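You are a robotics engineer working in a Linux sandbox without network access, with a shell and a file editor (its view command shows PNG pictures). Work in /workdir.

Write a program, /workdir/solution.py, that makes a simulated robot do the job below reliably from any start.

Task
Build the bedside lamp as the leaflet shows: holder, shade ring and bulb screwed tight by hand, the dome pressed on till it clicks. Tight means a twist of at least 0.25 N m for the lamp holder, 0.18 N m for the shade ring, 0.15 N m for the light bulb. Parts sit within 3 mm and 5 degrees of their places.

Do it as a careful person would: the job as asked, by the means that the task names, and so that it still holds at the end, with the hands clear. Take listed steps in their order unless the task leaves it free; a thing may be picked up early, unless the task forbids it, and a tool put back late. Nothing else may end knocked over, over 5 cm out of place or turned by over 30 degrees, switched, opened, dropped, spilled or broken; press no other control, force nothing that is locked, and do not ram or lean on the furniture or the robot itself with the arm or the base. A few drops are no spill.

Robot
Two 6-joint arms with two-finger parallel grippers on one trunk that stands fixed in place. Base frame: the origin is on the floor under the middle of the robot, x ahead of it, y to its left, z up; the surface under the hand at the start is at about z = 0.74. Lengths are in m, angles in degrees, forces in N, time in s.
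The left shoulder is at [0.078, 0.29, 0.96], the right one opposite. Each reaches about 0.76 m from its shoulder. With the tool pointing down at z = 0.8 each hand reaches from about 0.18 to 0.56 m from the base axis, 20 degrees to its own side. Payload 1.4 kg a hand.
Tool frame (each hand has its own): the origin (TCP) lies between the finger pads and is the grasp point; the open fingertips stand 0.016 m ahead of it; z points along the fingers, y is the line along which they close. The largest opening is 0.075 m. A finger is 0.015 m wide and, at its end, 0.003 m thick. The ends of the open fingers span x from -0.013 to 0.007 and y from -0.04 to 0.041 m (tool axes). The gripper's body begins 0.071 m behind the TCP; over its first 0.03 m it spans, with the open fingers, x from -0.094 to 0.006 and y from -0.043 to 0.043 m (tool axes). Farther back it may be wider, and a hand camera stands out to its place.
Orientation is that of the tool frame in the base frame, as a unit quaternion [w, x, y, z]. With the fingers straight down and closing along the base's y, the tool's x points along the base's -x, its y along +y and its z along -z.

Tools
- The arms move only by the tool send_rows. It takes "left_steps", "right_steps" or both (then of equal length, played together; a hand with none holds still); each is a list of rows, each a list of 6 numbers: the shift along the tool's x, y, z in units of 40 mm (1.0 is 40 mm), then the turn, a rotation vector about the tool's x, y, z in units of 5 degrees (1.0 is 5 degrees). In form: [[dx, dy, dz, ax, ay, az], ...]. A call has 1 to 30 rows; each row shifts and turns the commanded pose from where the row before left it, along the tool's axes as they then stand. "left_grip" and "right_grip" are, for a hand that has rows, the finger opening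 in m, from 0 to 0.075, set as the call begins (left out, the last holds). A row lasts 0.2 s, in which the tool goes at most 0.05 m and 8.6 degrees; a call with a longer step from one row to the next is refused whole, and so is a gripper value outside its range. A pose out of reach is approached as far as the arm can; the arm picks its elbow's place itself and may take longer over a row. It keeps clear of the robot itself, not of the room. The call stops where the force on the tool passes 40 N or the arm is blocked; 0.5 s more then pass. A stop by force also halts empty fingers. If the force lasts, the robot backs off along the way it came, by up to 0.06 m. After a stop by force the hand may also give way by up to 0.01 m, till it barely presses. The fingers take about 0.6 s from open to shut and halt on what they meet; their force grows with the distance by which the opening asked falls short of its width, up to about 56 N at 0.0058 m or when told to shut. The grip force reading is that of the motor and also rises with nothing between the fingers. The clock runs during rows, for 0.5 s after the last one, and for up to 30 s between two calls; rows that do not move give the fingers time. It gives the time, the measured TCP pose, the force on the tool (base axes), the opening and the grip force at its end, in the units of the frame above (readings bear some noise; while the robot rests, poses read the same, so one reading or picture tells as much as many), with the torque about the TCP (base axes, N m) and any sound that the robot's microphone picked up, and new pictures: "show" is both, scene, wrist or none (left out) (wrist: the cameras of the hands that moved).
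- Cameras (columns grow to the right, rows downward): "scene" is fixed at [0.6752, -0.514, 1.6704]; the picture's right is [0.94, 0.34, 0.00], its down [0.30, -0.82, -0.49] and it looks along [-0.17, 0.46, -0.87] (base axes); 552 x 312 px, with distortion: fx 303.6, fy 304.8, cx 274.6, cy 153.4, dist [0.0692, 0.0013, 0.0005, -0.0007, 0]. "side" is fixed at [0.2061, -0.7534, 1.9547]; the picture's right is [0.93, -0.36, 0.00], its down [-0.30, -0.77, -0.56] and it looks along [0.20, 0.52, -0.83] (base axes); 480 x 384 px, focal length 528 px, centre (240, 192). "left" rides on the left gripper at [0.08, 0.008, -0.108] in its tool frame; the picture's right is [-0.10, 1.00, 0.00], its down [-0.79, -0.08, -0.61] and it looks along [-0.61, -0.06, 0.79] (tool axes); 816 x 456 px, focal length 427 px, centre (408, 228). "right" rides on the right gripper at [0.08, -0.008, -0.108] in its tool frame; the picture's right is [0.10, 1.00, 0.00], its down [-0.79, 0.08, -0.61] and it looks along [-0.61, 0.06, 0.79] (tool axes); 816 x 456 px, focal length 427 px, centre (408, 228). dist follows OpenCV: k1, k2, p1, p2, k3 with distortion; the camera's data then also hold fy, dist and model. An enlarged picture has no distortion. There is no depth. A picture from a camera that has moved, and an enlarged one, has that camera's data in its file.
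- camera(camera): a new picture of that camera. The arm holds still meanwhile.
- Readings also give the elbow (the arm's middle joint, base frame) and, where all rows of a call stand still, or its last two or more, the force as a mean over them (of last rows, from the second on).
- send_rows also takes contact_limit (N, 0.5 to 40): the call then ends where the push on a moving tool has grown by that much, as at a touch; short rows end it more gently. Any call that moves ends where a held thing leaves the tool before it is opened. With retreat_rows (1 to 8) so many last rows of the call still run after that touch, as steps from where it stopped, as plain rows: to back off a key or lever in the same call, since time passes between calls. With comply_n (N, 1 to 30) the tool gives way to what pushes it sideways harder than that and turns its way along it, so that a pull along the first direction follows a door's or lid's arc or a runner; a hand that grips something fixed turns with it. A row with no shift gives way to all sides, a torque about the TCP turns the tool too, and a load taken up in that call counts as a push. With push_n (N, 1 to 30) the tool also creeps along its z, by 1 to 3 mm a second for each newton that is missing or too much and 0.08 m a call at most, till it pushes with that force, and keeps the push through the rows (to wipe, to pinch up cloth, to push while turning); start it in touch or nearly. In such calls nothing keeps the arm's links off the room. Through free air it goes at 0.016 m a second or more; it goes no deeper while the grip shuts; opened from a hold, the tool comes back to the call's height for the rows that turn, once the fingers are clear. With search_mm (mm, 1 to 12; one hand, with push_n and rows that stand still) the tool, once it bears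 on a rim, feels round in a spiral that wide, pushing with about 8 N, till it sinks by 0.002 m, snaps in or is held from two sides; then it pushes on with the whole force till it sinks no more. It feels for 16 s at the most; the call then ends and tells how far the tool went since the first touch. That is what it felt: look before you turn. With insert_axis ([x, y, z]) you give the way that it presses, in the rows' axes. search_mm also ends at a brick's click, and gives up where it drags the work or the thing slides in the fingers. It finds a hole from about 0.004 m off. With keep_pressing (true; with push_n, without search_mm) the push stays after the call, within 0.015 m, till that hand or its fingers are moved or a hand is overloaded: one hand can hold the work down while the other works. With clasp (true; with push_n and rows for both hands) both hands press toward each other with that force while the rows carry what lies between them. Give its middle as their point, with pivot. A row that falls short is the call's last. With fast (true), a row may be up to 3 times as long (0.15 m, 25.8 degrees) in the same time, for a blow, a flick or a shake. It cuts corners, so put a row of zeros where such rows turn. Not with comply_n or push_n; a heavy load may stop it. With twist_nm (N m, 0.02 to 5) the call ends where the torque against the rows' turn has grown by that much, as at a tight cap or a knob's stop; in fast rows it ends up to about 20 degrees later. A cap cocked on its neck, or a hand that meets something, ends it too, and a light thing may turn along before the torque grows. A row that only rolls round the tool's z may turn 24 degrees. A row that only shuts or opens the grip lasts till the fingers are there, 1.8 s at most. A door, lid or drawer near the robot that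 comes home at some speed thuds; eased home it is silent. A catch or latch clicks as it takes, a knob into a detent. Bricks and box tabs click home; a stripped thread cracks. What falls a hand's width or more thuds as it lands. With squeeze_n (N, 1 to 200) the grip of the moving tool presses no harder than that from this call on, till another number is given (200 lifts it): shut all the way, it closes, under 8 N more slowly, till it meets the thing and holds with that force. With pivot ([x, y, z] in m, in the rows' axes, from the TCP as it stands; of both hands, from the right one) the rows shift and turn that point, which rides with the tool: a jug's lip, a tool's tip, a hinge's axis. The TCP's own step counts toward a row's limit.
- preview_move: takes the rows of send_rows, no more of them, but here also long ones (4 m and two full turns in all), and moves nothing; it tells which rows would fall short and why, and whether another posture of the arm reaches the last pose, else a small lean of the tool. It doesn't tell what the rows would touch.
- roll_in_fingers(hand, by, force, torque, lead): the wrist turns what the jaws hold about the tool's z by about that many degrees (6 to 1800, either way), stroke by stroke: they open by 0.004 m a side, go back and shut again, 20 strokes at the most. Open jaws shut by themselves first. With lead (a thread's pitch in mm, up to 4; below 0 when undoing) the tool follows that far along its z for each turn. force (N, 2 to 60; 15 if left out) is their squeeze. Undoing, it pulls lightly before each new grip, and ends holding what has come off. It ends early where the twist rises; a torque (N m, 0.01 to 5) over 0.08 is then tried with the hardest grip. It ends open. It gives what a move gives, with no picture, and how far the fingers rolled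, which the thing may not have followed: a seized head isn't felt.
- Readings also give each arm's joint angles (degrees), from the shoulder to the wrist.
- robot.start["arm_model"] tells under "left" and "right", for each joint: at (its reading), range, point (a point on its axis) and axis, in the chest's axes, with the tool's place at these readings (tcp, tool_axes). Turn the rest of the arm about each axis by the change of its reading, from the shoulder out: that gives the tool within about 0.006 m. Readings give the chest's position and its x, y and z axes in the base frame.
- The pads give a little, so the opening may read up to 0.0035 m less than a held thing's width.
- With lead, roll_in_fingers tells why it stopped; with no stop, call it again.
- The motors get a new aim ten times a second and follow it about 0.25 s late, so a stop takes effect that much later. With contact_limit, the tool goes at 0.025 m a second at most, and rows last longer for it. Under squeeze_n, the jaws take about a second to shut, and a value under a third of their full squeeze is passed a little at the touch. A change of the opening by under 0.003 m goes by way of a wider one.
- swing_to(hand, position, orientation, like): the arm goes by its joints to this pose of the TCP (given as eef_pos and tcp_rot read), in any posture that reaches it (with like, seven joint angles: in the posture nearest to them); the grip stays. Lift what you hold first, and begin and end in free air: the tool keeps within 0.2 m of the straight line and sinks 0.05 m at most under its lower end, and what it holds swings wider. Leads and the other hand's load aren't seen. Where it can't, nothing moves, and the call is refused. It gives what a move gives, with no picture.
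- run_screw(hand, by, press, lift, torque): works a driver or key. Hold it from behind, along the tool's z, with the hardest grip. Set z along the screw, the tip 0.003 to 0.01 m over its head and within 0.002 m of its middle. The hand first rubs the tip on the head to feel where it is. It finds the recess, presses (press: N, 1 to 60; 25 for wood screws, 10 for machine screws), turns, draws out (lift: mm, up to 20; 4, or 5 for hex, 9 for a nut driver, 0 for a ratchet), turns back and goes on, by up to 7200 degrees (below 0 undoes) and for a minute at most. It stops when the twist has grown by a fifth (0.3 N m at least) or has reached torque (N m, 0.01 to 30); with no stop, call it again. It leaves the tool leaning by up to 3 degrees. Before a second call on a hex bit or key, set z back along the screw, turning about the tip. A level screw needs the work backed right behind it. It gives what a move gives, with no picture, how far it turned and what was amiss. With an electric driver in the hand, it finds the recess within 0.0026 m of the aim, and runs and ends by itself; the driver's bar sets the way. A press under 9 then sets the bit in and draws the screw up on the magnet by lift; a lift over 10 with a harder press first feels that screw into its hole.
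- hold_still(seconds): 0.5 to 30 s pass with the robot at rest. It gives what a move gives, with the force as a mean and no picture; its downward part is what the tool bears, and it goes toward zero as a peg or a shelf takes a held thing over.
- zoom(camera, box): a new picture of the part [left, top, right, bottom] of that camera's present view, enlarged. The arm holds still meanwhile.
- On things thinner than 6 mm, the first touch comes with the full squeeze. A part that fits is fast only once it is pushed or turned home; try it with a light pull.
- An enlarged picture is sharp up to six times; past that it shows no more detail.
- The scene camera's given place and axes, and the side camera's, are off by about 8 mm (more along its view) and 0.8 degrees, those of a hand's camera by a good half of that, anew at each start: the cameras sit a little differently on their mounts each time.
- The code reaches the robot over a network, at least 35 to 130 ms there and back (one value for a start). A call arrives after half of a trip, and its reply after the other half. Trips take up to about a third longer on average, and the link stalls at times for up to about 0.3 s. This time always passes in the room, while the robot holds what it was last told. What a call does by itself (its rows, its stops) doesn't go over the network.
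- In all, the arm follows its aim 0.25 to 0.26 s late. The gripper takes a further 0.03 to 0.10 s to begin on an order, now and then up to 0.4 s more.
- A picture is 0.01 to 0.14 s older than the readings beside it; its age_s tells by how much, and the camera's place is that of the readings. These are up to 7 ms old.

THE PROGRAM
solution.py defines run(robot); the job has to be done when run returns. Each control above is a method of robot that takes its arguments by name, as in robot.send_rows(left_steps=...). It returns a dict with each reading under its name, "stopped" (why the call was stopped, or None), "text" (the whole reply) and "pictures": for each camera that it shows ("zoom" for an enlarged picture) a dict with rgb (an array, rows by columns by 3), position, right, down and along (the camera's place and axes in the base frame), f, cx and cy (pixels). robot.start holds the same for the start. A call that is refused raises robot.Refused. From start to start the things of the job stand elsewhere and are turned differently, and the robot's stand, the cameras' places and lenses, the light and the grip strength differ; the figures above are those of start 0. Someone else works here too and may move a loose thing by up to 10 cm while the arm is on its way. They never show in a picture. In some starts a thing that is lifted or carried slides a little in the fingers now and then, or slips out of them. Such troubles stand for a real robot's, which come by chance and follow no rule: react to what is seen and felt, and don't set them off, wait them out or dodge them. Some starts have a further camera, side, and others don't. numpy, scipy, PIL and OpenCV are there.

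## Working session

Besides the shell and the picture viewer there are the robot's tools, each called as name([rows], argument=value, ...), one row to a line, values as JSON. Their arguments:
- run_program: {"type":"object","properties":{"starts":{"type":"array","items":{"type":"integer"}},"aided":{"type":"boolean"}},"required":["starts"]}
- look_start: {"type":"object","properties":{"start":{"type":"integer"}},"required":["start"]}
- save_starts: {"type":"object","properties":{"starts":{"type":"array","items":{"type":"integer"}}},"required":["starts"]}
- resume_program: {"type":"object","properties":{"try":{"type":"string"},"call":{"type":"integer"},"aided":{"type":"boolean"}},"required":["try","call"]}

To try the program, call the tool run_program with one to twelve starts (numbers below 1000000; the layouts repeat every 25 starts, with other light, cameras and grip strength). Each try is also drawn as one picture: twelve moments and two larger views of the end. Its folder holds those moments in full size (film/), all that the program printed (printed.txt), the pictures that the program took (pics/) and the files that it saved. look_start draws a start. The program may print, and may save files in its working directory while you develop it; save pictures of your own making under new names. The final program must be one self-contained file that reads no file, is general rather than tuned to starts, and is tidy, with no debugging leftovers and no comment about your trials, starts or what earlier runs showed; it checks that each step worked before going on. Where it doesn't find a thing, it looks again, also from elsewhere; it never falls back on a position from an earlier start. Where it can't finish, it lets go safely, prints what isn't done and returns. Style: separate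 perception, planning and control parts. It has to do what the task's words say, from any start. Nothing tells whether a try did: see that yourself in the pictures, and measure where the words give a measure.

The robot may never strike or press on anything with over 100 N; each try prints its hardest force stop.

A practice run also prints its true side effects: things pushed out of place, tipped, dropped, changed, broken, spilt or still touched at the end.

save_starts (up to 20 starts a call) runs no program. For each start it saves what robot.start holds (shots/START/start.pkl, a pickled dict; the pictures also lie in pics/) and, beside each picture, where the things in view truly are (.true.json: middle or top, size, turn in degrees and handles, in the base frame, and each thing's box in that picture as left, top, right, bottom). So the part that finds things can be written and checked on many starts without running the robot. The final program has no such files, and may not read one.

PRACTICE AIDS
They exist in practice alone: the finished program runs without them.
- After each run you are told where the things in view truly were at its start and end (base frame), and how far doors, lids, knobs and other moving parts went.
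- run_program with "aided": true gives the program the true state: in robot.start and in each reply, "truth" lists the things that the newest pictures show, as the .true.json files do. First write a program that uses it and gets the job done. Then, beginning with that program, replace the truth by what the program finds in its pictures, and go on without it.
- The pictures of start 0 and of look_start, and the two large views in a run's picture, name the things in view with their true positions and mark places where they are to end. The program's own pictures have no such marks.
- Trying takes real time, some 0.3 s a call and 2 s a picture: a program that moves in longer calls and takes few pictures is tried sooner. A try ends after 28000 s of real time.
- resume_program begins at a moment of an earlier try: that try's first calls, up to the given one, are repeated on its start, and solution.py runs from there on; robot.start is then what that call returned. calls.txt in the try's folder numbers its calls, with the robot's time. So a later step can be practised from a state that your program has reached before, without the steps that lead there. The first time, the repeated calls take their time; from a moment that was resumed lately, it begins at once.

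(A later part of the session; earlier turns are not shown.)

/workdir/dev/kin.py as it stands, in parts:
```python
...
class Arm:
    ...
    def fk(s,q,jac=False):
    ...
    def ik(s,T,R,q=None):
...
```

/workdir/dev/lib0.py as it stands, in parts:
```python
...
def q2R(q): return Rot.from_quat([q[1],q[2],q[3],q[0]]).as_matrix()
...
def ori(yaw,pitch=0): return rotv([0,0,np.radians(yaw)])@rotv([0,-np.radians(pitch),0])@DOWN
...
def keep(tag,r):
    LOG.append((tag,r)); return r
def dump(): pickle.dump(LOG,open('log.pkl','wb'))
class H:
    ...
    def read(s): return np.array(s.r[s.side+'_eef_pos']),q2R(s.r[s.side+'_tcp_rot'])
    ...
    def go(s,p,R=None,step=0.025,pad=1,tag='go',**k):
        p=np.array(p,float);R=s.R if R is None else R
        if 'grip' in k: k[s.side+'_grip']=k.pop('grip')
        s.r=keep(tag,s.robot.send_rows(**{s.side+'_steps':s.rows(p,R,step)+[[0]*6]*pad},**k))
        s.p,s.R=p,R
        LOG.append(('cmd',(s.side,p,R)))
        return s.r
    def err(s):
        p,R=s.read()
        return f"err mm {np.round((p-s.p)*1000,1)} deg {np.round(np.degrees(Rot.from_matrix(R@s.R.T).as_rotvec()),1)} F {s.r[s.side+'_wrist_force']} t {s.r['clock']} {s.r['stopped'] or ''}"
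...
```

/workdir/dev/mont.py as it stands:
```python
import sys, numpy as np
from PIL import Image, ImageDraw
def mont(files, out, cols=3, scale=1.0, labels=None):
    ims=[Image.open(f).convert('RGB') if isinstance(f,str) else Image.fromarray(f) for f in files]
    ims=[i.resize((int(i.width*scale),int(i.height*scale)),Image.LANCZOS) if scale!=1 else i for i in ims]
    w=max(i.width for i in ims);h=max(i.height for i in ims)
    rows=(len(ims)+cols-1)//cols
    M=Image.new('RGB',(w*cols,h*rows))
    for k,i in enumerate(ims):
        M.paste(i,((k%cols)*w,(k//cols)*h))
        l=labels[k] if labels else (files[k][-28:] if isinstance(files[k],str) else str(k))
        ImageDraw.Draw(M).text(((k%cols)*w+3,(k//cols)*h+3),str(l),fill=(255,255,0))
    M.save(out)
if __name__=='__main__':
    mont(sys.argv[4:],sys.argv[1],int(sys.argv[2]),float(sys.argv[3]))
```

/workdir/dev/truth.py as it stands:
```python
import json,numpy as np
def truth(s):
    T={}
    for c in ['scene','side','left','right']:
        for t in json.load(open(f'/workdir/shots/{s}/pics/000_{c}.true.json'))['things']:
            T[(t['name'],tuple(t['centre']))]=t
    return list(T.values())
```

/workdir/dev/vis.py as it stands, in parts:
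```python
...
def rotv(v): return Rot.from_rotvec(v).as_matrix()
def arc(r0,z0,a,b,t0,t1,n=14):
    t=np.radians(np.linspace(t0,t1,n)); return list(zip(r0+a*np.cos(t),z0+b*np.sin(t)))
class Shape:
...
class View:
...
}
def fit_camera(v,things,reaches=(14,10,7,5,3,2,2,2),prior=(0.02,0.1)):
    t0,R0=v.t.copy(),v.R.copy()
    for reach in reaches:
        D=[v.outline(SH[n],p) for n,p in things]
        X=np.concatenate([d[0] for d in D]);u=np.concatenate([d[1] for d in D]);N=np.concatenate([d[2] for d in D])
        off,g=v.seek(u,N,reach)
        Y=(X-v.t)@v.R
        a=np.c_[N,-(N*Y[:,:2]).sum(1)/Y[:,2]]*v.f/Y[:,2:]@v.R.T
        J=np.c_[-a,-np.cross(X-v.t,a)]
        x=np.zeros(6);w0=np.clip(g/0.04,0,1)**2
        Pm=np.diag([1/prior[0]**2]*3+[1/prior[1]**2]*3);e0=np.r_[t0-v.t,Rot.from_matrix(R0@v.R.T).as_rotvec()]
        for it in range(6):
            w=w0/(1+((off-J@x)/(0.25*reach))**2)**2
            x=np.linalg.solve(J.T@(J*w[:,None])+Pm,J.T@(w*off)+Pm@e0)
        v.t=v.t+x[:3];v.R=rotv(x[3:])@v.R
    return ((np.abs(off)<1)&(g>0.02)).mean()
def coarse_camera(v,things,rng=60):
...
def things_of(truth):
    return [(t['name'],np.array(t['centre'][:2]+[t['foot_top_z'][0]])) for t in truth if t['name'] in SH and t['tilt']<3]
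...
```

run_program(starts=[6,12], aided=true)

```text
start 6: the program ran to its end; ended at 207 s after 119 calls; force stops 0; side effects: none; picture: runs/009_start6/film.png
truly, at the start (base frame, m): lamp foot middle [0.6, 0.012, 0.811], turned 93.0 degrees; foot cover middle [0.431, 0.029, 0.757], turned -53.0 degrees; brass collar middle [0.492, 0.228, 0.745], turned 92.0 degrees; wooden sleeve middle [0.589, 0.229, 0.76], turned 71.0 degrees; green bead middle [0.336, 0.22, 0.752], turned 99.0 degrees; brass collar middle [0.3, -0.036, 0.745], turned 133.0 degrees; dark spacer middle [0.589, -0.096, 0.745], turned 168.0 degrees; lamp shade middle [0.57, -0.234, 0.76], turned -94.0 degrees; lamp holder middle [0.388, -0.124, 0.762], turned -45.0 degrees; shade ring middle [0.384, -0.225, 0.748], turned 42.0 degrees; light bulb middle [0.296, -0.285, 0.778], turned -91.0 degrees; opal dome middle [0.476, -0.441, 0.778], turned -56.0 degrees; bulb stand middle [0.283, -0.324, 0.751], turned -115.0 degrees
truly, at the end (base frame, m): lamp foot middle [0.6, 0.012, 0.811], turned 93.0 degrees; foot cover middle [0.431, 0.029, 0.757], turned -53.0 degrees; brass collar middle [0.492, 0.228, 0.745], turned 92.0 degrees; wooden sleeve middle [0.589, 0.229, 0.76], turned 71.0 degrees; green bead middle [0.336, 0.22, 0.752], turned 99.0 degrees; brass collar middle [0.3, -0.036, 0.745], turned 133.0 degrees; dark spacer middle [0.589, -0.096, 0.745], turned 168.0 degrees; lamp shade middle [0.57, -0.234, 0.76], turned -94.0 degrees; lamp holder middle [0.388, -0.124, 0.762], turned -45.0 degrees; shade ring middle [0.384, -0.225, 0.748], turned 42.0 degrees; light bulb middle [0.296, -0.285, 0.778], turned -91.0 degrees; opal dome middle [0.476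, -0.441, 0.778], turned -56.0 degrees; bulb stand middle [0.283, -0.324, 0.751], turned -115.0 degrees

start 12: the program ran to its end; ended at 209 s after 119 calls; force stops 0; side effects: none; picture: runs/009_start12/film.png
truly, at the start (base frame, m): lamp foot middle [0.501, -0.183, 0.811], turned 108.0 degrees; foot cover middle [0.367, 0.0, 0.757], turned -109.0 degrees; brass collar middle [0.313, 0.173, 0.745], turned -75.0 degrees; wooden sleeve middle [0.524, -0.002, 0.76], turned 44.0 degrees; green bead middle [0.622, -0.1, 0.752], turned 52.0 degrees; brass collar middle [0.451, 0.158, 0.745], turned 85.0 degrees; dark spacer middle [0.602, 0.13, 0.745], turned -96.0 degrees; lamp shade middle [0.655, -0.389, 0.76], turned 4.0 degrees; lamp holder middle [0.337, -0.131, 0.762], turned -85.0 degrees; shade ring middle [0.479, -0.374, 0.748], turned 3.0 degrees; light bulb middle [0.365, -0.366, 0.778], turned 30.0 degrees; opal dome middle [0.424, -0.54, 0.778], turned -75.0 degrees; bulb stand middle [0.394, -0.332, 0.751], turned -99.0 degrees
truly, at the end (base frame, m): lamp foot middle [0.501, -0.183, 0.811], turned 108.0 degrees; foot cover middle [0.367, 0.0, 0.757], turned -109.0 degrees; brass collar middle [0.313, 0.173, 0.745], turned -75.0 degrees; wooden sleeve middle [0.524, -0.002, 0.76], turned 44.0 degrees; green bead middle [0.622, -0.1, 0.752], turned 52.0 degrees; brass collar middle [0.451, 0.158, 0.745], turned 85.0 degrees; dark spacer middle [0.602, 0.13, 0.745], turned -96.0 degrees; lamp shade middle [0.655, -0.389, 0.76], turned 4.0 degrees; lamp holder middle [0.337, -0.131, 0.762], turned -85.0 degrees; shade ring middle [0.479, -0.374, 0.748], turned 3.0 degrees; light bulb middle [0.365, -0.366,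 0.778], turned 30.0 degrees; opal dome middle [0.424, -0.54, 0.778], turned -75.0 degrees; bulb stand middle [0.394, -0.332, 0.751], turned -99.0 degrees
```

```bash
cd /workdir; ls -la --time-style=full-iso runs/009*/log.pkl runs/009*/solution.py; df -h /workdir
```

```text
-rw-r--r-- 1 agent agent 93121149 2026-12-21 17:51:18.253643743 +0000 runs/009_start12/log.pkl
-rw-r--r-- 1 agent agent     2803 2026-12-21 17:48:03.233306662 +0000 runs/009_start12/solution.py
-rw-r--r-- 1 agent agent 93121143 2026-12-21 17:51:18.149643737 +0000 runs/009_start6/log.pkl
-rw-r--r-- 1 agent agent     2803 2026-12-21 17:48:02.337850699 +0000 runs/009_start6/solution.py
Filesystem      Size  Used Avail Use% Mounted on
/dev/vda        252G  1.9G   80G   3% /
```

```bash
cd /workdir; python3 - <<'E'
import re
s=open('dev/vis.py').read()
a=s.index('SH={');b=s.index('def fit_camera')
s=s[:a]+'''SH={
 'brass collar':Shape([(5.4,0),(13,0),(15,2),(15,9),(13,11),(5.4,11)]),
 'wooden sleeve':Shape([(5.4,0),(12,0),(12,40),(5.4,40)]),
 'green bead':Shape([(5.4,0)]+arc(9.4,12,10.6,12,-90,90)+[(5.4,24)]),
 'dark spacer':Shape([(5.4,0),(22,0),(22,9),(21,10),(5.4,10)]),
 'foot cover':Shape([(60,0),(62.3,0),(62.3,16.2),(59.3,19.2),(16,20.3),(13,23.4),(13,34.2),(5.4,34.2),(5.4,18),(60,18)]),
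 'lamp foot':Shape([(0,0),(57.5,0),(57.5,15),(56,16.5),(4.8,16.5),(4.8,139.5),(3,141.5),(0,141.5)]),
 'lamp holder':Shape([(0,0),(23,0),(23,14),(18.7,14),(18.7,41.5),(17,44),(14.7,44),(14.7,17),(0,17)]),
 'shade ring':Shape([(19,0),(24.7,0),(24.7,16),(19,16)]),
 'lamp shade':Shape([(19.4,0),(54,0),(70,39.5),(67.5,39.5),(52,2),(19.4,2)]),
 'light bulb':Shape([(0,0),(5.8,0),(13,6.4),(13,20.5),(13.6,21.5),(15.5,32.2)]+arc(0,53.7,22.5,22.5,-27,90)),
 'opal dome':Shape([(0,0),(66,0),(66,5)]+arc(0,5,70.3,54.6,0,81)+[(11,61.8),(7.1,61.8),(7.1,75.5),(0,75.5)]),
 'bulb stand':Shape([(0,0),(27,0),(27,23),(13.7,23),(13.7,5),(0,5)]),
}
'''+s[b:]
open('dev/vis.py','w').write(s)
E
cat > dev/an2.py <<'E'
import sys; sys.path.insert(0,'/workdir/dev')
from vis import *
from truth import truth
from lib0 import q2R
import pickle,kin
run=sys.argv[1];s=int(run.split('start')[1])
L=pickle.load(open(run+'/log.pkl','rb'));th=things_of(truth(s));out=[]
A={k:kin.Arm(L[0][1]['arm_model'][k]) for k in('left','right')}
for (t,r),(t2,c) in zip(L[1:],L[2:]):
    if t=='cmd' or not r.get('pictures'):continue
    side=c[0];v=View(r['pictures'][side]);t0,R0=v.t.copy(),v.R.copy()
    try: coarse_camera(v,th);q=fit_camera(v,th)
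    except Exception as e: continue
    qr=np.radians(np.array(r[side+'_joint angles'])[[0,1,3,4,5,6]])
    p,R=np.array(r[side+'_eef_pos']),q2R(r[side+'_tcp_rot'])
    out.append(dict(side=side,q=qr,qc=A[side].ik(c[1],c[2],qr)[0],p=p,R=R,t0=t0,R0=R0,t=v.t,Rc=v.R,ok=q))
pickle.dump((L[0][1]['arm_model'],out),open(run+'/cams.pkl','wb'))
E
(python3 dev/an2.py runs/009_start6 & python3 dev/an2.py runs/009_start12; wait)
cat > dev/an3.py <<'E'
import sys; sys.path.insert(0,'/workdir/dev')
from kin import *
from scipy.optimize import least_squares
np.set_printoptions(linewidth=200,suppress=True,precision=2)
for run in sys.argv[1:]:
  M,out=pickle.load(open(run+'/cams.pkl','rb'))
  for side in('right','left'):
    a=Arm(M[side]);O=[o for o in out if o['side']==side and o['ok']>0.4]
    def model(x,o,mode):
        _,_,J,P=a.fk(o['q'],True)
        dq=x[:6].copy()
        if mode>=1:
            m=[(0.5*(P[1]+P[2]),1.0,1),(0.5*(P[2]+P[3]),1.0,2),(P[3],0.4,3),(P[4],0.4,4),(P[5]+0.06*o['R'][:,2],0.7,5)]
            tau=np.array([sum(J[3:,i]@np.cross(c-P[i],[0,0,-9.8*w]) for c,w,k in m if k>=i) for i in range(6)])
            dq=dq+x[12:18]*tau
        if mode>=2: dq=dq+x[18:24]*np.tanh(np.degrees(o['qc']-o['q'])/0.3)
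        T0,R0=a.fk(o['q']);T,R=a.fk(o['q']+dq);dR=R@R0.T
        t=T+dR@(o['t0']-T0)+dR@o['R0']@x[6:9];Rc=dR@o['R0']@rotv(x[9:12])
        return np.r_[(o['t']-t)*1000,np.degrees(Rot.from_matrix(o['Rc']@Rc.T).as_rotvec())*5]
    for mode in(0,1,2):
        f=lambda x:np.r_[np.concatenate([model(x,o,mode) for o in O]),x[:6]/0.05,x[6:9]/0.005,x[9:12]/0.008,x[12:]/0.03]
        r=least_squares(f,np.zeros(24),loss='soft_l1');e=r.fun[:6*len(O)].reshape(-1,6);x=r.x
        print(run[-7:],side,len(O),mode,'med|e|',np.median(np.abs(e),0),'off',np.degrees(x[:6]),'mount',x[6:9]*1000,np.degrees(x[9:12]),'\n      comp',np.degrees(x[12:18]),'play',np.degrees(x[18:]))
E
python3 dev/an3.py runs/009_start6 runs/009_start12
```

```text
_start6 right 38 0 med|e| [1.08 3.05 0.95 0.81 1.11 0.69] off [-1.83  7.03 -5.42  4.6   0.84 -3.78] mount [ 0.45  0.21 -6.03] [-0.02  1.19  0.27] 
      comp [0. 0. 0. 0. 0. 0.] play [0. 0. 0. 0. 0. 0.]
_start6 right 38 1 med|e| [1.19 2.89 1.08 0.97 1.38 0.79] off [-1.87  7.56 -6.05  4.5   0.77 -3.84] mount [ 0.64  0.7  -6.24] [0.13 1.17 0.26] 
      comp [ 0.   -0.1   0.14 -0.16 -0.55 -0.  ] play [0. 0. 0. 0. 0. 0.]
_start6 right 38 2 med|e| [1.14 3.32 0.9  0.93 1.31 0.53] off [-1.79  7.42 -6.55  4.41  0.78 -3.77] mount [ 0.68  0.89 -6.16] [0.25 1.21 0.26] 
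      comp [-0.   -0.09  0.25 -0.22 -0.85 -0.01] play [-0.3  -0.08 -0.05 -0.04  0.04 -0.09]
_start6 left 40 0 med|e| [0.68 0.53 0.86 0.35 0.6  0.56] off [-0.22  0.16  0.21 -0.63 -0.94 -0.57] mount [-0.28  5.7  -3.69] [0.11 0.29 0.24] 
      comp [0. 0. 0. 0. 0. 0.] play [0. 0. 0. 0. 0. 0.]
_start6 left 40 1 med|e| [0.71 0.58 0.47 0.32 0.29 0.41] off [-0.17 -0.48  1.01 -0.44 -0.88 -0.54] mount [ 0.21  5.   -1.92] [-0.11  0.28  0.22] 
      comp [ 0.    0.06 -0.16  0.48  1.96 -0.02] play [0. 0. 0. 0. 0. 0.]
_start6 left 40 2 med|e| [0.55 0.52 0.36 0.33 0.25 0.48] off [-0.11 -0.55  0.7  -0.46 -0.82 -0.49] mount [ 0.64  4.76 -2.06] [-0.02  0.25  0.18] 
      comp [-0.    0.07 -0.11  0.43  0.88 -0.02] play [-0.19 -0.07 -0.02 -0.04 -0.1  -0.1 ]
start12 right 39 0 med|e| [0.58 1.56 0.9  0.45 0.57 0.66] off [-0.8   1.83 -1.35  1.71  0.54 -1.34] mount [-1.46 -0.51 -6.12] [0.56 0.61 0.3 ] 
      comp [0. 0. 0. 0. 0. 0.] play [0. 0. 0. 0. 0. 0.]
start12 right 39 1 med|e| [0.54 1.46 0.64 0.55 0.51 0.58] off [-0.79  2.35 -3.84  2.22  0.47 -1.39] mount [-1.48 -0.76 -5.38] [0.25 0.5  0.26] 
      comp [ 0.   -0.06  0.43 -0.3   1.44  0.  ] play [0. 0. 0. 0. 0. 0.]
start12 right 39 2 med|e| [0.48 1.26 0.47 0.59 0.44 0.25] off [-0.74  2.33 -4.1   2.07  0.51 -1.36] mount [-1.25 -0.79 -5.81] [0.38 0.56 0.28] 
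      comp [ 0.   -0.06  0.48 -0.28  0.93 -0.  ] play [-0.25 -0.06 -0.01 -0.04 -0.02 -0.09]
start12 left 39 0 med|e| [1.13 2.   4.   0.77 1.73 0.58] off [-1.1   2.38 -2.05  5.9  -0.71  0.86] mount [3.51 3.47 6.72] [ 0.47 -0.05 -0.13] 
      comp [0. 0. 0. 0. 0. 0.] play [0. 0. 0. 0. 0. 0.]
start12 left 39 1 med|e| [1.41 1.91 0.73 0.98 0.81 0.55] off [ -1.22   2.66 -18.4    7.06  -0.86   0.74] mount [3.16 5.1  7.68] [ 0.62  0.04 -0.05] 
      comp [-0.   -0.08  3.09 -2.69 -0.15  0.  ] play [0. 0. 0. 0. 0. 0.]
start12 left 39 2 med|e| [1.21 1.41 0.63 0.98 0.81 0.44] off [ -1.31   2.44 -18.63   7.05  -0.78   0.73] mount [3.31 4.86 7.89] [ 0.68 -0.04 -0.11] 
      comp [ 0.   -0.07  3.14 -2.69 -0.45  0.  ] play [-0.34 -0.09  0.04  0.    0.03 -0.18]
```

```bash
cd /workdir; cat > dev/an3.py <<'E'
import sys; sys.path.insert(0,'/workdir/dev')
from kin import *
from scipy.optimize import least_squares
np.set_printoptions(linewidth=220,suppress=True,precision=2)
for run,side in (('runs/009_start6','right'),('runs/009_start12','left')):
    M,out=pickle.load(open(run+'/cams.pkl','rb'))
    a=Arm(M[side]);O=[o for o in out if o['side']==side and o['ok']>0.4]
    for o in O[:24]:
        dR=o['Rc']@o['R0'].T;dt=o['t']+dR@(o['p']-o['t0'])-o['p'];rv=Rot.from_matrix(dR).as_rotvec()
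        _,_,J,P=a.fk(o['q'],True)
        print(np.degrees(o['q']).round(0),'dtcp',(dt*1000).round(1),'rot',np.degrees(rv),'tool',np.degrees(o['R'].T@rv),'dq',np.degrees(np.linalg.solve(J,np.r_[dt,rv])).round(1))
    print()
E
python3 dev/an3.py
```

```text
[20. 40. 59. 56. 98. 18.] dtcp [  1.2  -9.8 -15.8] rot [-3.54  5.88  2.64] tool [ 1.95  5.95 -3.86] dq [ -0.9   7.2 -10.2   9.2  -0.3  -3.8]
[37. 36. 64. 73. 93. 20.] dtcp [  8.5 -18.4  -7.3] rot [-4.57  5.    2.61] tool [ 2.52  6.1  -3.01] dq [-2.2  6.7 -8.8  8.6  0.  -4.9]
[ 38.  21.  84.  50.  84. -11.] dtcp [ 12.2 -16.9 -15.5] rot [-4.94  4.52  2.32] tool [-1.25  6.72 -1.88] dq [-2.7  6.4 -7.   7.8 -1.1 -5. ]
[  8.  34.  71.  50. 103.  26.] dtcp [ -4.9  -4.4 -13.9] rot [-0.76  6.36 -3.95] tool [4.55 5.61 2.13] dq [-0.2  5.9 -8.1  9.4  1.5  3.5]
[  3. -16. 118.  46.  92.   3.] dtcp [  3.6  -1.5 -16.9] rot [-1.57  6.37  2.31] tool [ 0.18  6.35 -2.84] dq [ 0.   6.4 -3.   2.9 -0.1 -2.6]
[ 42.   3. 104.  51.  77. -30.] dtcp [ 13.7 -16.2 -12.3] rot [-4.96  3.81  2.08] tool [-2.99  5.81 -0.93] dq [-3.4  5.9 -5.1  6.6 -1.  -5.7]
[ 42.   6. 102.  52.  76. -31.] dtcp [ 13.5 -16.1 -12.3] rot [-4.74  3.94  2.21] tool [-3.28  5.6  -0.85] dq [-3.4  6.  -5.2  6.7 -1.1 -5.7]
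[ 42.   4. 104.  51.  77. -30.] dtcp [ 12.2 -15.  -11.9] rot [-4.82  3.8   2.42] tool [-3.21  5.64 -1.19] dq [-3.1  5.8 -4.9  6.5 -1.1 -5.7]
[ 42.   5. 102.  51.  77. -30.] dtcp [ 12.9 -14.9 -13. ] rot [-4.96  3.86  2.39] tool [-3.22  5.79 -1.15] dq [-3.1  6.  -5.2  6.7 -1.  -5.7]
[ 42.   4. 104.  52.  76. -31.] dtcp [ 13.3 -16.4 -12.1] rot [-4.58  3.85  2.19] tool [-3.25  5.41 -0.84] dq [-3.5  5.7 -4.8  6.4 -1.2 -5.8]
[ 42.   4. 101.  53.  76. -31.] dtcp [ 13.8 -15.5 -11.9] rot [-4.82  3.82  2.13] tool [-3.18  5.62 -0.83] dq [-3.3  6.  -5.3  6.7 -1.1 -5.6]
[ 42.   4. 103.  51.  76. -31.] dtcp [ 13.9 -16.4 -12.2] rot [-4.56  3.91  2.19] tool [-3.33  5.4  -0.81] dq [-3.6  5.8 -5.   6.5 -1.4 -5.9]
[ 29.   4. 103.  52.  71. -43.] dtcp [  8.6  -9.7 -14.4] rot [-3.64  4.19  2.01] tool [-3.74  4.55 -0.34] dq [-1.9  6.1 -4.8  5.5 -0.3 -4.3]
[ 21.   4. 100.  64.  87.  -8.] dtcp [ 4.9 -9.6 -9.1] rot [-2.65  5.64  2.89] tool [-1.15  6.24 -2.62] dq [-1.7  6.1 -4.7  5.1 -0.6 -4.6]
[  6. -16. 116.  58.  72. -36.] dtcp [  4.9  -1.3 -13.3] rot [-1.51  5.36  2.41] tool [-3.56  4.85 -0.82] dq [-0.   6.4 -3.   2.9  0.  -2.8]
[  4.  -2. 117.  52.  93.  15.] dtcp [-1.1 -1.  -9.2] rot [-0.83  5.98  2.73] tool [ 1.32  5.73 -3.06] dq [ 0.1  5.7 -3.6  3.9 -0.1 -2.6]
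[ 40.  25.  75.  67.  86. -19.] dtcp [ 13.5 -18.   -7.9] rot [-4.62  4.68  2.34] tool [-2.17  6.34 -1.94] dq [-3.   6.6 -8.1  8.4 -0.6 -5.3]
[ 22.  40.  47.  72.  80. -27.] dtcp [  3.3 -11.7 -16.3] rot [-3.57  5.73  2.02] tool [-2.78  6.37 -1.12] dq [ -1.2   9.2 -13.1  11.2  -0.   -3.4]
[ 22.   4. 115.  31. 104.  22.] dtcp [  3.4  -9.3 -17. ] rot [-4.16  6.1   2.14] tool [ 2.65  5.77 -4.33] dq [-1.3  6.  -4.7  4.9 -0.4 -3.9]
[ 22.   4. 114.  31. 104.  22.] dtcp [  3.8 -10.9 -17.5] rot [-4.14  6.1   1.85] tool [ 2.81  5.74 -4.12] dq [-1.5  6.  -4.6  4.9 -0.4 -3.8]
[ 22.   2. 116.  31. 105.  23.] dtcp [  3.1  -9.1 -16.3] rot [-4.16  5.97  2.12] tool [ 2.68  5.56 -4.41] dq [-1.3  5.8 -4.5  4.7 -0.4 -3.9]
[ 22.   4. 115.  31. 106.  23.] dtcp [  3.2  -9.1 -17.2] rot [-4.24  6.1   2.03] tool [ 2.82  5.62 -4.44] dq [-1.2  6.  -4.6  4.9 -0.3 -3.8]
[ 22.   2. 117.  30. 104.  22.] dtcp [  3.9 -10.7 -16.5] rot [-4.13  5.98  1.87] tool [ 2.73  5.66 -4.11] dq [-1.6  5.9 -4.6  4.8 -0.4 -3.9]
[ 22.   2. 114.  31. 104.  22.] dtcp [  3.6 -11.5 -17.9] rot [-4.09  5.6   2.04] tool [ 2.57  5.28 -4.22] dq [-1.6  5.4 -3.7  4.  -0.5 -4.2]

[23. 21. 76. 78. 94. 41.] dtcp [ 0.9  2.  -1.6] rot [1.58 5.77 2.07] tool [-3.54  4.97 -1.72] dq [-0.8  6.  -7.6  7.6 -0.6  1.4]
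[ 41.  15.  96.  38.  78. -18.] dtcp [ -2.4  17.4 -18.2] rot [3.79 6.22 1.78] tool [ 2.19  6.23 -3.54] dq [-2.1  3.4 -2.5  6.2 -1.2  0.4]
[ 19.  41.  60.  55.  68. -42.] dtcp [ -8.7   7.4 -14.8] rot [1.44 7.09 1.71] tool [ 4.11  4.29 -4.48] dq [-0.7  4.9 -6.6  8.3 -0.4  1.4]
[ 28.  38.  60.  78.  88. -24.] dtcp [-6.8 11.  -4. ] rot [2.37 5.8  2.2 ] tool [ 2.9   5.44 -2.47] dq [-1.2  4.5 -5.9  7.6 -0.6  1. ]
[ 27.  33.  62.  68. 101.  31.] dtcp [-0.7  3.3 -8.5] rot [2.11 6.64 1.33] tool [-3.04  6.4  -0.28] dq [ -0.8   7.7 -11.1  10.5  -0.9   0.9]
[ 14.  38.  62.  54.  80. -21.] dtcp [-10.    1.3 -10.3] rot [0.91 6.75 1.64] tool [ 2.2   5.97 -2.92] dq [ 0.   4.9 -7.4  9.   0.1  1.8]
[44. 32. 76. 49. 92.  6.] dtcp [ -1.1  15.1 -14.5] rot [3.72 5.8  1.31] tool [ 0.06  6.86 -1.46] dq [-1.8  4.3 -4.8  7.3 -1.4  0.1]
[44. 33. 74. 51. 92.  6.] dtcp [ -0.3  16.1 -14.1] rot [3.72 5.79 1.67] tool [-0.11  6.85 -1.77] dq [-1.9  4.4 -5.   7.4 -1.3  0.3]
[44. 30. 76. 49. 93.  7.] dtcp [ -1.2  13.6 -13.8] rot [3.81 5.51 1.45] tool [-0.39  6.69 -1.42] dq [-1.5  4.3 -4.9  7.3 -1.   0.4]
[44. 30. 77. 49. 92.  6.] dtcp [  0.   15.7 -13.8] rot [3.7  5.62 1.62] tool [-0.25  6.7  -1.7 ] dq [-1.9  4.1 -4.7  7.2 -1.2  0.3]
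[44. 33. 75. 50. 93.  7.] dtcp [ -1.6  14.8 -14.5] rot [3.93 5.74 1.54] tool [-0.34  6.96 -1.48] dq [-1.6  4.4 -5.   7.5 -1.1  0.4]
[44. 32. 76. 50. 93.  7.] dtcp [ -2.   14.8 -14.5] rot [3.96 5.71 1.52] tool [-0.36  6.95 -1.46] dq [-1.6  4.3 -4.8  7.4 -1.1  0.4]
[44. 32. 77. 49. 93.  7.] dtcp [ -1.4  14.5 -14.3] rot [3.86 5.68 1.51] tool [-0.3   6.87 -1.46] dq [-1.6  4.4 -4.9  7.4 -1.1  0.3]
[ -3.   3. 112.  49.  81. -30.] dtcp [-7.7 -7.5 -6.1] rot [-0.95  6.32  1.79] tool [ 3.14  5.12 -2.82] dq [ 1.   4.1 -3.6  5.5  0.2  2.9]
[ 25.  -2. 119.  45.  82. -22.] dtcp [-7.3  8.9 -8.8] rot [2.09 6.37 1.77] tool [ 2.61  5.75 -2.86] dq [-1.4  4.  -2.8  5.3 -0.7  0.6]
[ 32.   2. 116.  38.  96.  13.] dtcp [ -2.8   7.2 -12.3] rot [2.31 5.9  1.6 ] tool [-1.05  6.33 -1.25] dq [-1.4  4.6 -3.4  5.2 -0.9  0.7]
[ 41.  31.  71.  57.  78. -30.] dtcp [ -2.6  19.4 -13.2] rot [4.01 5.97 2.01] tool [ 3.35  5.59 -3.65] dq [-1.9  3.7 -4.1  7.5 -0.8  0.4]
[44. 30. 80. 63. 89. -8.] dtcp [-1.4 16.8 -7.2] rot [4.22 5.26 2.03] tool [ 1.29  6.54 -2.27] dq [-1.9  4.  -4.1  6.8 -0.6  0.2]
[ 39. -14. 113.  56.  84. -14.] dtcp [ -6.   11.8 -12.4] rot [3.56 5.92 1.59] tool [ 1.83  6.34 -2.61] dq [-1.7  3.4 -1.4  4.8 -0.9  0.3]
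[ 25. -13. 125.  37.  85.  -8.] dtcp [ -4.1   4.4 -13.3] rot [1.56 6.97 1.15] tool [ 1.62  6.65 -2.33] dq [-1.3  5.2 -3.2  5.  -1.4  0.6]
[ 24. -12. 125.  37.  85.  -8.] dtcp [ -3.7   6.2 -13.7] rot [1.47 7.03 1.57] tool [ 1.45  6.69 -2.68] dq [-1.7  5.2 -3.2  5.  -1.4  0.7]
[ 25. -13. 127.  37.  86.  -7.] dtcp [ -4.4   4.4 -12.5] rot [1.63 6.95 1.37] tool [ 1.37  6.75 -2.35] dq [-1.2  5.2 -3.3  5.  -1.2  0.8]
[ 24. -13. 127.  37.  85.  -8.] dtcp [ -4.1   5.6 -12.6] rot [1.41 7.01 1.5 ] tool [ 1.53  6.63 -2.65] dq [-1.6  5.2 -3.2  5.  -1.4  0.7]
[ 25. -12. 125.  37.  86.  -7.] dtcp [ -4.1   4.7 -13.6] rot [1.69 6.97 1.4 ] tool [ 1.32  6.79 -2.35] dq [-1.3  5.3 -3.3  5.  -1.2  0.8]
```

```bash
cd /workdir; cat > dev/an3.py <<'E'
import sys; sys.path.insert(0,'/workdir/dev')
from kin import *
from scipy.optimize import least_squares
np.set_printoptions(linewidth=220,suppress=True,precision=2)
G={'off':(6,.06),'mt':(3,.004),'mr':(3,.008),'bt':(3,.03),'br':(3,.03),'comp':(6,.01),'play':(6,.01),'gain':(6,.05),'tt':(3,.03),'tr':(3,.05)}
for run in sys.argv[1:]:
  M,out=pickle.load(open(run+'/cams.pkl','rb'))
  for side in('right','left'):
    a=Arm(M[side]);O=[o for o in out if o['side']==side and o['ok']>0.4]
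    for o in O:
        o['T0'],o['Rk'],J,P=a.fk(o['q'],True)
        m=[(0.5*(P[1]+P[2]),1.0,1),(0.5*(P[2]+P[3]),1.0,2),(P[3],0.4,3),(P[4],0.4,4),(P[5]+0.06*o['R'][:,2],0.7,5)]
        o['tau']=np.array([sum(J[3:,i]@np.cross(c-P[i],[0,0,-9.8*w]) for c,w,k in m if k>=i) for i in range(6)])
    def model(p,o):
        dq=p['off']+p['comp']*o['tau']+p['play']*np.tanh(np.degrees(o['qc']-o['q'])/0.3)+p['gain']*(o['q']-a.q0)
        T,R=a.fk(o['q']+dq);B=rotv(p['br']);T=B@(T-a.P[0])+a.P[0]+p['bt'];R=B@R;T=T+R@p['tt'];R=R@rotv(p['tr'])
        dR=R@o['Rk'].T
        t=T+dR@(o['t0']-o['T0'])+dR@o['R0']@p['mt'];Rc=dR@o['R0']@rotv(p['mr'])
        return np.r_[(o['t']-t)*1000,np.degrees(Rot.from_matrix(o['Rc']@Rc.T).as_rotvec())*5]
    for use in(['bt'],['gain'],['bt','play'],['bt','play','comp'],['bt','play','comp','br','gain']):
        use=['off','mt','mr']+use
        def unpack(x):
            p={k:np.zeros(n) for k,(n,_) in G.items()};i=0
            for k in use: p[k]=x[i:i+G[k][0]]*G[k][1];i+=G[k][0]
            return p
        def f(x):
            p=unpack(x);return np.r_[np.concatenate([model(p,o) for o in O]),x*0.5]
        r=least_squares(f,np.zeros(sum(G[k][0] for k in use)),loss='soft_l1',f_scale=0.5,max_nfev=15);e=r.fun[:6*len(O)].reshape(-1,6);p=unpack(r.x)
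        print(run[-7:],side,'e',np.median(np.abs(e),0),' '.join(k+str((p[k]*(1000 if k in('mt','bt','tt') else 100 if k=='gain' else 57.3)).round(1 if k not in('play','comp') else 2)) for k in use))
E
python3 dev/an3.py runs/009_start6 > /tmp/a & python3 dev/an3.py runs/009_start12 >/tmp/b; wait; cat /tmp/a /tmp/b | tr -s ' '
```

```text
_start6 right e [0.49 0.78 0.7 0.67 0.75 0.72] off[-0.3 0.3 0.1 6.2 0.6 -2.9] mt[-2.1 -1.8 -0.7] mr[-0.2 0.3 0.2] bt[27.5 6.1 -6. ]
_start6 right e [0.53 1.76 0.84 0.76 1.25 1.42] off[-2.1 6.4 -4.5 5. 0.6 -3.6] mt[ 0.6 3.3 -4. ] mr[-0.1 0.9 0.2] gain[-4.6 -1.4 0.8 2.3 0.8 1.6]
_start6 right e [0.35 0.66 0.61 0.54 0.77 0.36] off[-0.3 0.4 -0. 6.3 0.6 -2.9] mt[-2.3 -1.7 -0.2] mr[-0.3 0.3 0.3] bt[26.9 6.2 -6.2] play[-0.23 -0.11 -0.06 -0.05 -0.07 -0.05]
_start6 right e [0.33 0.61 0.61 0.45 0.34 0.34] off[-0.2 -0.8 -0. 6.7 0.7 -2.8] mt[-3. -2.8 0.4] mr[-0.2 0.3 0.3] bt[28.2 6.6 -8.9] play[-0.22 -0.1 -0.03 -0.02 -0.09 -0.05] comp[-0. 0.1 -0.07 0.62 -0.49 0. ]
_start6 right e [0.34 0.72 0.69 0.32 0.57 0.35] off[-0.1 0.2 -0. 6.1 0.8 -2.8] mt[-2.8 -3.1 0. ] mr[0. 0.4 0.3] bt[28.7 6.8 -6.9] play[-0.21 -0.11 -0.04 -0.03 -0.11 -0.04] comp[-0. 0. 0.02 0.34 0.02 0. ] br[ 0.3 -0.3 -0. ] gain[-0.1 0.8 -0.6 -0.7 1.5 -0.3]
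_start6 left e [0.45 0.5 0.42 0.36 0.5 0.55] off[-0.2 0.4 0.2 -0.9 -1. -0.5] mt[-0.7 6.6 -2.3] mr[0.2 0.3 0.3] bt[-1.5 2.4 1.2]
_start6 left e [0.64 0.56 0.47 0.31 0.29 0.48] off[-0.2 -0. 0.2 -0.5 -0.9 -0.7] mt[ 0.2 5.3 -2.5] mr[0. 0.3 0.2] gain[-0. 0.5 -0.4 -0.7 -1.7 -0.4]
_start6 left e [0.3 0.39 0.36 0.2 0.59 0.47] off[-0.1 0.4 0.5 -1.1 -1. -0.5] mt[-0.2 5.6 -1.7] mr[0.1 0.4 0.3] bt[-1.2 2.5 3.4] play[-0.2 -0.08 -0.04 -0.02 -0.11 -0.11]
_start6 left e [0.28 0.37 0.3 0.25 0.22 0.51] off[-0. -0.3 -0.4 -0.9 -0.9 -0.4] mt[-0.1 5.3 -0.7] mr[0. 0.3 0.2] bt[-0.9 2.4 2.9] play[-0.2 -0.07 -0.02 -0.04 -0.1 -0.1 ] comp[ 0. 0.05 0.17 0.11 0.76 -0.01]
_start6 left e [0.29 0.36 0.21 0.25 0.27 0.22] off[-0.1 0.5 -0.5 -0.9 -1.1 -0.4] mt[-0.1 4.8 -0.9] mr[-0. 0.3 0.2] bt[0.1 2.6 3.2] play[-0.18 -0.05 -0.02 -0.04 -0.1 -0.08] comp[ 0. -0.02 0.2 0.06 0.05 -0. ] br[ 0.1 -0.4 0. ] gain[-0.1 0.7 -0.1 -0.2 -1.6 -0.1]
start12 right e [0.39 0.59 0.48 0.23 0.47 0.56] off[-0.2 -0. 0.1 2.3 0.4 -0.9] mt[-0.8 -1.1 -6.5] mr[0.5 0.3 0.2] bt[10.1 -0. -3.1]
start12 right e [0.52 0.77 0.71 0.45 0.47 0.99] off[ 0.6 1.9 -1.4 2.4 0.5 -1.7] mt[-1.5 -0.2 -4.4] mr[-0.1 0.5 0.3] gain[-2. -0.8 0.1 0.3 -2.2 0.6]
start12 right e [0.17 0.34 0.31 0.22 0.44 0.29] off[-0. 0. -0. 2.3 0.5 -0.9] mt[-1.2 -1.1 -6.2] mr[0.5 0.3 0.2] bt[ 9.8 -0.2 -3.1] play[-0.24 -0.06 0. -0.02 -0.09 -0.09]
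start12 right e [0.18 0.36 0.28 0.15 0.27 0.23] off[ 0. -0.3 -0.2 2.6 0.5 -0.8] mt[-1.5 -2.3 -4.9] mr[0.2 0.2 0.2] bt[10.5 0.2 -2.7] play[-0.23 -0.07 -0.01 -0.04 -0.08 -0.07] comp[-0. 0.03 0.01 0.31 1.31 0. ]
start12 right e [0.23 0.33 0.2 0.12 0.25 0.23] off[ 0.2 0.1 -0.9 3.5 0.7 -0.9] mt[-1.7 -2.7 -3.7] mr[-0.1 0.3 0.3] bt[10.8 0.5 -4.9] play[-0.22 -0.06 0.01 -0.02 -0.09 -0.07] comp[ 0. -0.03 0.06 -0.25 0.06 0. ] br[ 0.1 -0.1 0.1] gain[-0.3 0.9 -0.1 -1.4 -2. 0.3]
start12 left e [1.17 1.19 1.05 0.45 1.05 0.59] off[-0.3 0.7 0.6 5.1 -0.9 1.8] mt[-6.5 -1.2 -1.2] mr[0.3 0.2 0.3] bt[23.5 1.2 0.3]
start12 left e [1. 1.42 3.3 0.77 1.86 0.74] off[-1.3 3.4 -2.7 5.8 -0.7 0.2] mt[2.1 3.4 2.5] mr[ 0.4 -0. -0.1] gain[-1.6 -1.7 -0. 0.7 -0.4 -1.2]
start12 left e [0.88 0.92 0.97 0.5 0.84 0.52] off[-0.3 0.8 0.8 5. -0.7 1.8] mt[-6.7 -1.9 -1.1] mr[0.2 0. 0.1] bt[23.8 1.1 1.6] play[-0.27 -0.16 -0.08 -0.1 -0.1 -0.17]
start12 left e [0.75 0.85 0.61 0.5 0.92 0.58] off[-0.4 0.5 -1.9 5. -0.7 1.7] mt[-6.7 -1.9 -0.3] mr[0.1 0. 0.1] bt[23.2 1. 2.7] play[-0.28 -0.16 -0.04 -0.06 -0.08 -0.16] comp[-0. 0.03 0.5 -0.16 0.78 -0. ]
start12 left e [0.67 0.33 0.61 0.6 0.49 0.33] off[-0.3 -0.7 -1.1 3.9 -1.3 1.7] mt[-6.2 -1.5 -0.6] mr[ 0. -0. 0.1] bt[24.4 2.6 6.4] play[-0.24 -0.14 -0.02 -0.05 -0.07 -0.12] comp[-0. 0.14 0.55 0.18 0.08 0. ] br[ 0.8 -0. 0.1] gain[-0.1 -3. -1. 0.5 -0.7 -0.4]
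```

```bash
cd /workdir; cat > dev/exp.py <<'E'
import sys; sys.path.insert(0,'/workdir/dev')
def run(robot):
    keep('start',robot.start)
    R=H(robot,'right');L=H(robot,'left')
    L.go([0.3,0.25,0.96],ori(-30,20))
    R.go([0.36,-0.12,0.88],ori(0,0))
    L.go([0.36,0.10,0.95],ori(-75,42),pad=3,show='wrist');print(L.err(),L.r['text'][-300:])
    keep('z',robot.zoom(camera='left',box=[250,60,566,330]))
    R.go([0.36,-0.12,0.88],ori(90,0),pad=3,grip=0.03);keep('c',robot.camera(camera='left'))
    R.go([0.36,-0.12,0.88],ori(-60,0),pad=3,grip=0.075);keep('c',robot.camera(camera='left'))
    L.go([0.3,0.25,0.96],ori(-30,20))
    R.go([0.45,-0.5,0.9],ori(-30,0),pad=3)
    for g in(0.075,0.05,0.025,0.0):
        R.go(R.p,pad=5,grip=g,show='wrist',tag='fing');print(R.r['right_finger_gap'])
    keep('z',robot.zoom(camera='right',box=[330,130,490,220]))
    dump()
E
cat dev/lib0.py dev/exp.py > solution.py
```

```text
(no output)
```

run_program(starts=[0], aided=true)

```text
start 0: the program crashed; ended at 13 s after 7 calls; force stops 0; side effects: none; picture: runs/010_start0/film.png
truly, at the start (base frame, m): lamp foot middle [0.622, 0.121, 0.811], turned 14.0 degrees; foot cover middle [0.36, 0.1, 0.757], turned 83.0 degrees; brass collar middle [0.552, 0.283, 0.745], turned -154.0 degrees; wooden sleeve middle [0.516, 0.233, 0.76], turned 163.0 degrees; green bead middle [0.494, 0.093, 0.752], turned 42.0 degrees; brass collar middle [0.597, 0.344, 0.745], turned -72.0 degrees; dark spacer middle [0.328, -0.015, 0.745], turned 16.0 degrees; lamp shade middle [0.644, -0.146, 0.76], turned -93.0 degrees; lamp holder middle [0.339, -0.125, 0.762], turned -37.0 degrees; shade ring middle [0.494, -0.125, 0.748], turned -123.0 degrees; light bulb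 middle [0.451, -0.297, 0.778], turned 32.0 degrees; opal dome middle [0.621, -0.361, 0.778], turned 13.0 degrees; bulb stand middle [0.345, -0.22, 0.751], turned -90.0 degrees
truly, at the end (base frame, m): lamp foot middle [0.622, 0.121, 0.811], turned 14.0 degrees; foot cover middle [0.36, 0.1, 0.757], turned 83.0 degrees; brass collar middle [0.552, 0.283, 0.745], turned -154.0 degrees; wooden sleeve middle [0.516, 0.233, 0.76], turned 163.0 degrees; green bead middle [0.494, 0.093, 0.752], turned 42.0 degrees; brass collar middle [0.597, 0.344, 0.745], turned -72.0 degrees; dark spacer middle [0.328, -0.015, 0.745], turned 16.0 degrees; lamp shade middle [0.644, -0.146, 0.76], turned -93.0 degrees; lamp holder middle [0.339, -0.125, 0.762], turned -37.0 degrees; shade ring middle [0.494, -0.125, 0.748], turned -123.0 degrees; light bulb middle [0.451, -0.297, 0.778], turned 32.0 degrees; opal dome middle [0.621, -0.361, 0.778], turned 13.0 degrees; bulb stand middle [0.345, -0.22, 0.751], turned -90.0 degrees
err mm [-4.3  7.3 -4.5] deg [0.8 0.7 1.2] F [-2.6, 1.3, -0.8] t 7.6  gap: 0.0752
right_grip_force: 0.0
right_joint angles: [28.0, 27.7, 0.0, 91.2, 60.4, 89.5, 28.0]
right_elbow: [0.1851, -0.2326, 1.1946]
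left joints allow a turn about the tool's z of: [70.0, -170.0]
chest position: [0.0001, 0.0001, 0.96]
chest axes: [[1.0, 0.0, 0.0], [0.0, 1.0, 0.0], [0.0, 0.0, 1.0]]
Traceback (most recent call last):
  File "solution.py", line 46, in run
    R.go([0.36,-0.12,0.88],ori(-60,0),pad=3,grip=0.075);keep('c',robot.camera(camera='left'))
    ~~~~^^^^^^^^^^^^^^^^^^^^^^^^^^^^^^^^^^^^^^^^^^^^^^^
  File "solution.py", line 27, in go
    s.r=keep(tag,s.robot.send_rows(**{s.side+'_steps':s.rows(p,R,step)+[[0]*6]*pad},**k))
                 ~~~~~~~~~~~~~~~~~^^^^^^^^^^^^^^^^^^^^^^^^^^^^^^^^^^^^^^^^^^^^^^^^^^^^^^
Refused: the rows must be a list of 1 to 30 entries
```

```bash
cd /workdir; python3 - <<'E'
import sys; sys.path.insert(0,'dev')
from mont import mont
import pickle, numpy as np
L=pickle.load(open('runs/010_start0/log.pkl','rb'))
ims=[];lab=[]
for t,r in L[1:]:
    if t!='cmd' and r.get('pictures'):
        im=list(r['pictures'].values())[0]['rgb'][::-1,::-1,:].astype(float)
        ims.append((255*(im/255)**0.55).astype(np.uint8));lab.append(t)
mont([ims[i] for i in(0,1,2,3,5,7,8)],'view/a.png',2,1)
E
```

```text
Traceback (most recent call last):
  File "<stdin>", line 4, in <module>
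FileNotFoundError: [Errno 2] No such file or directory: 'runs/010_start0/log.pkl'
```

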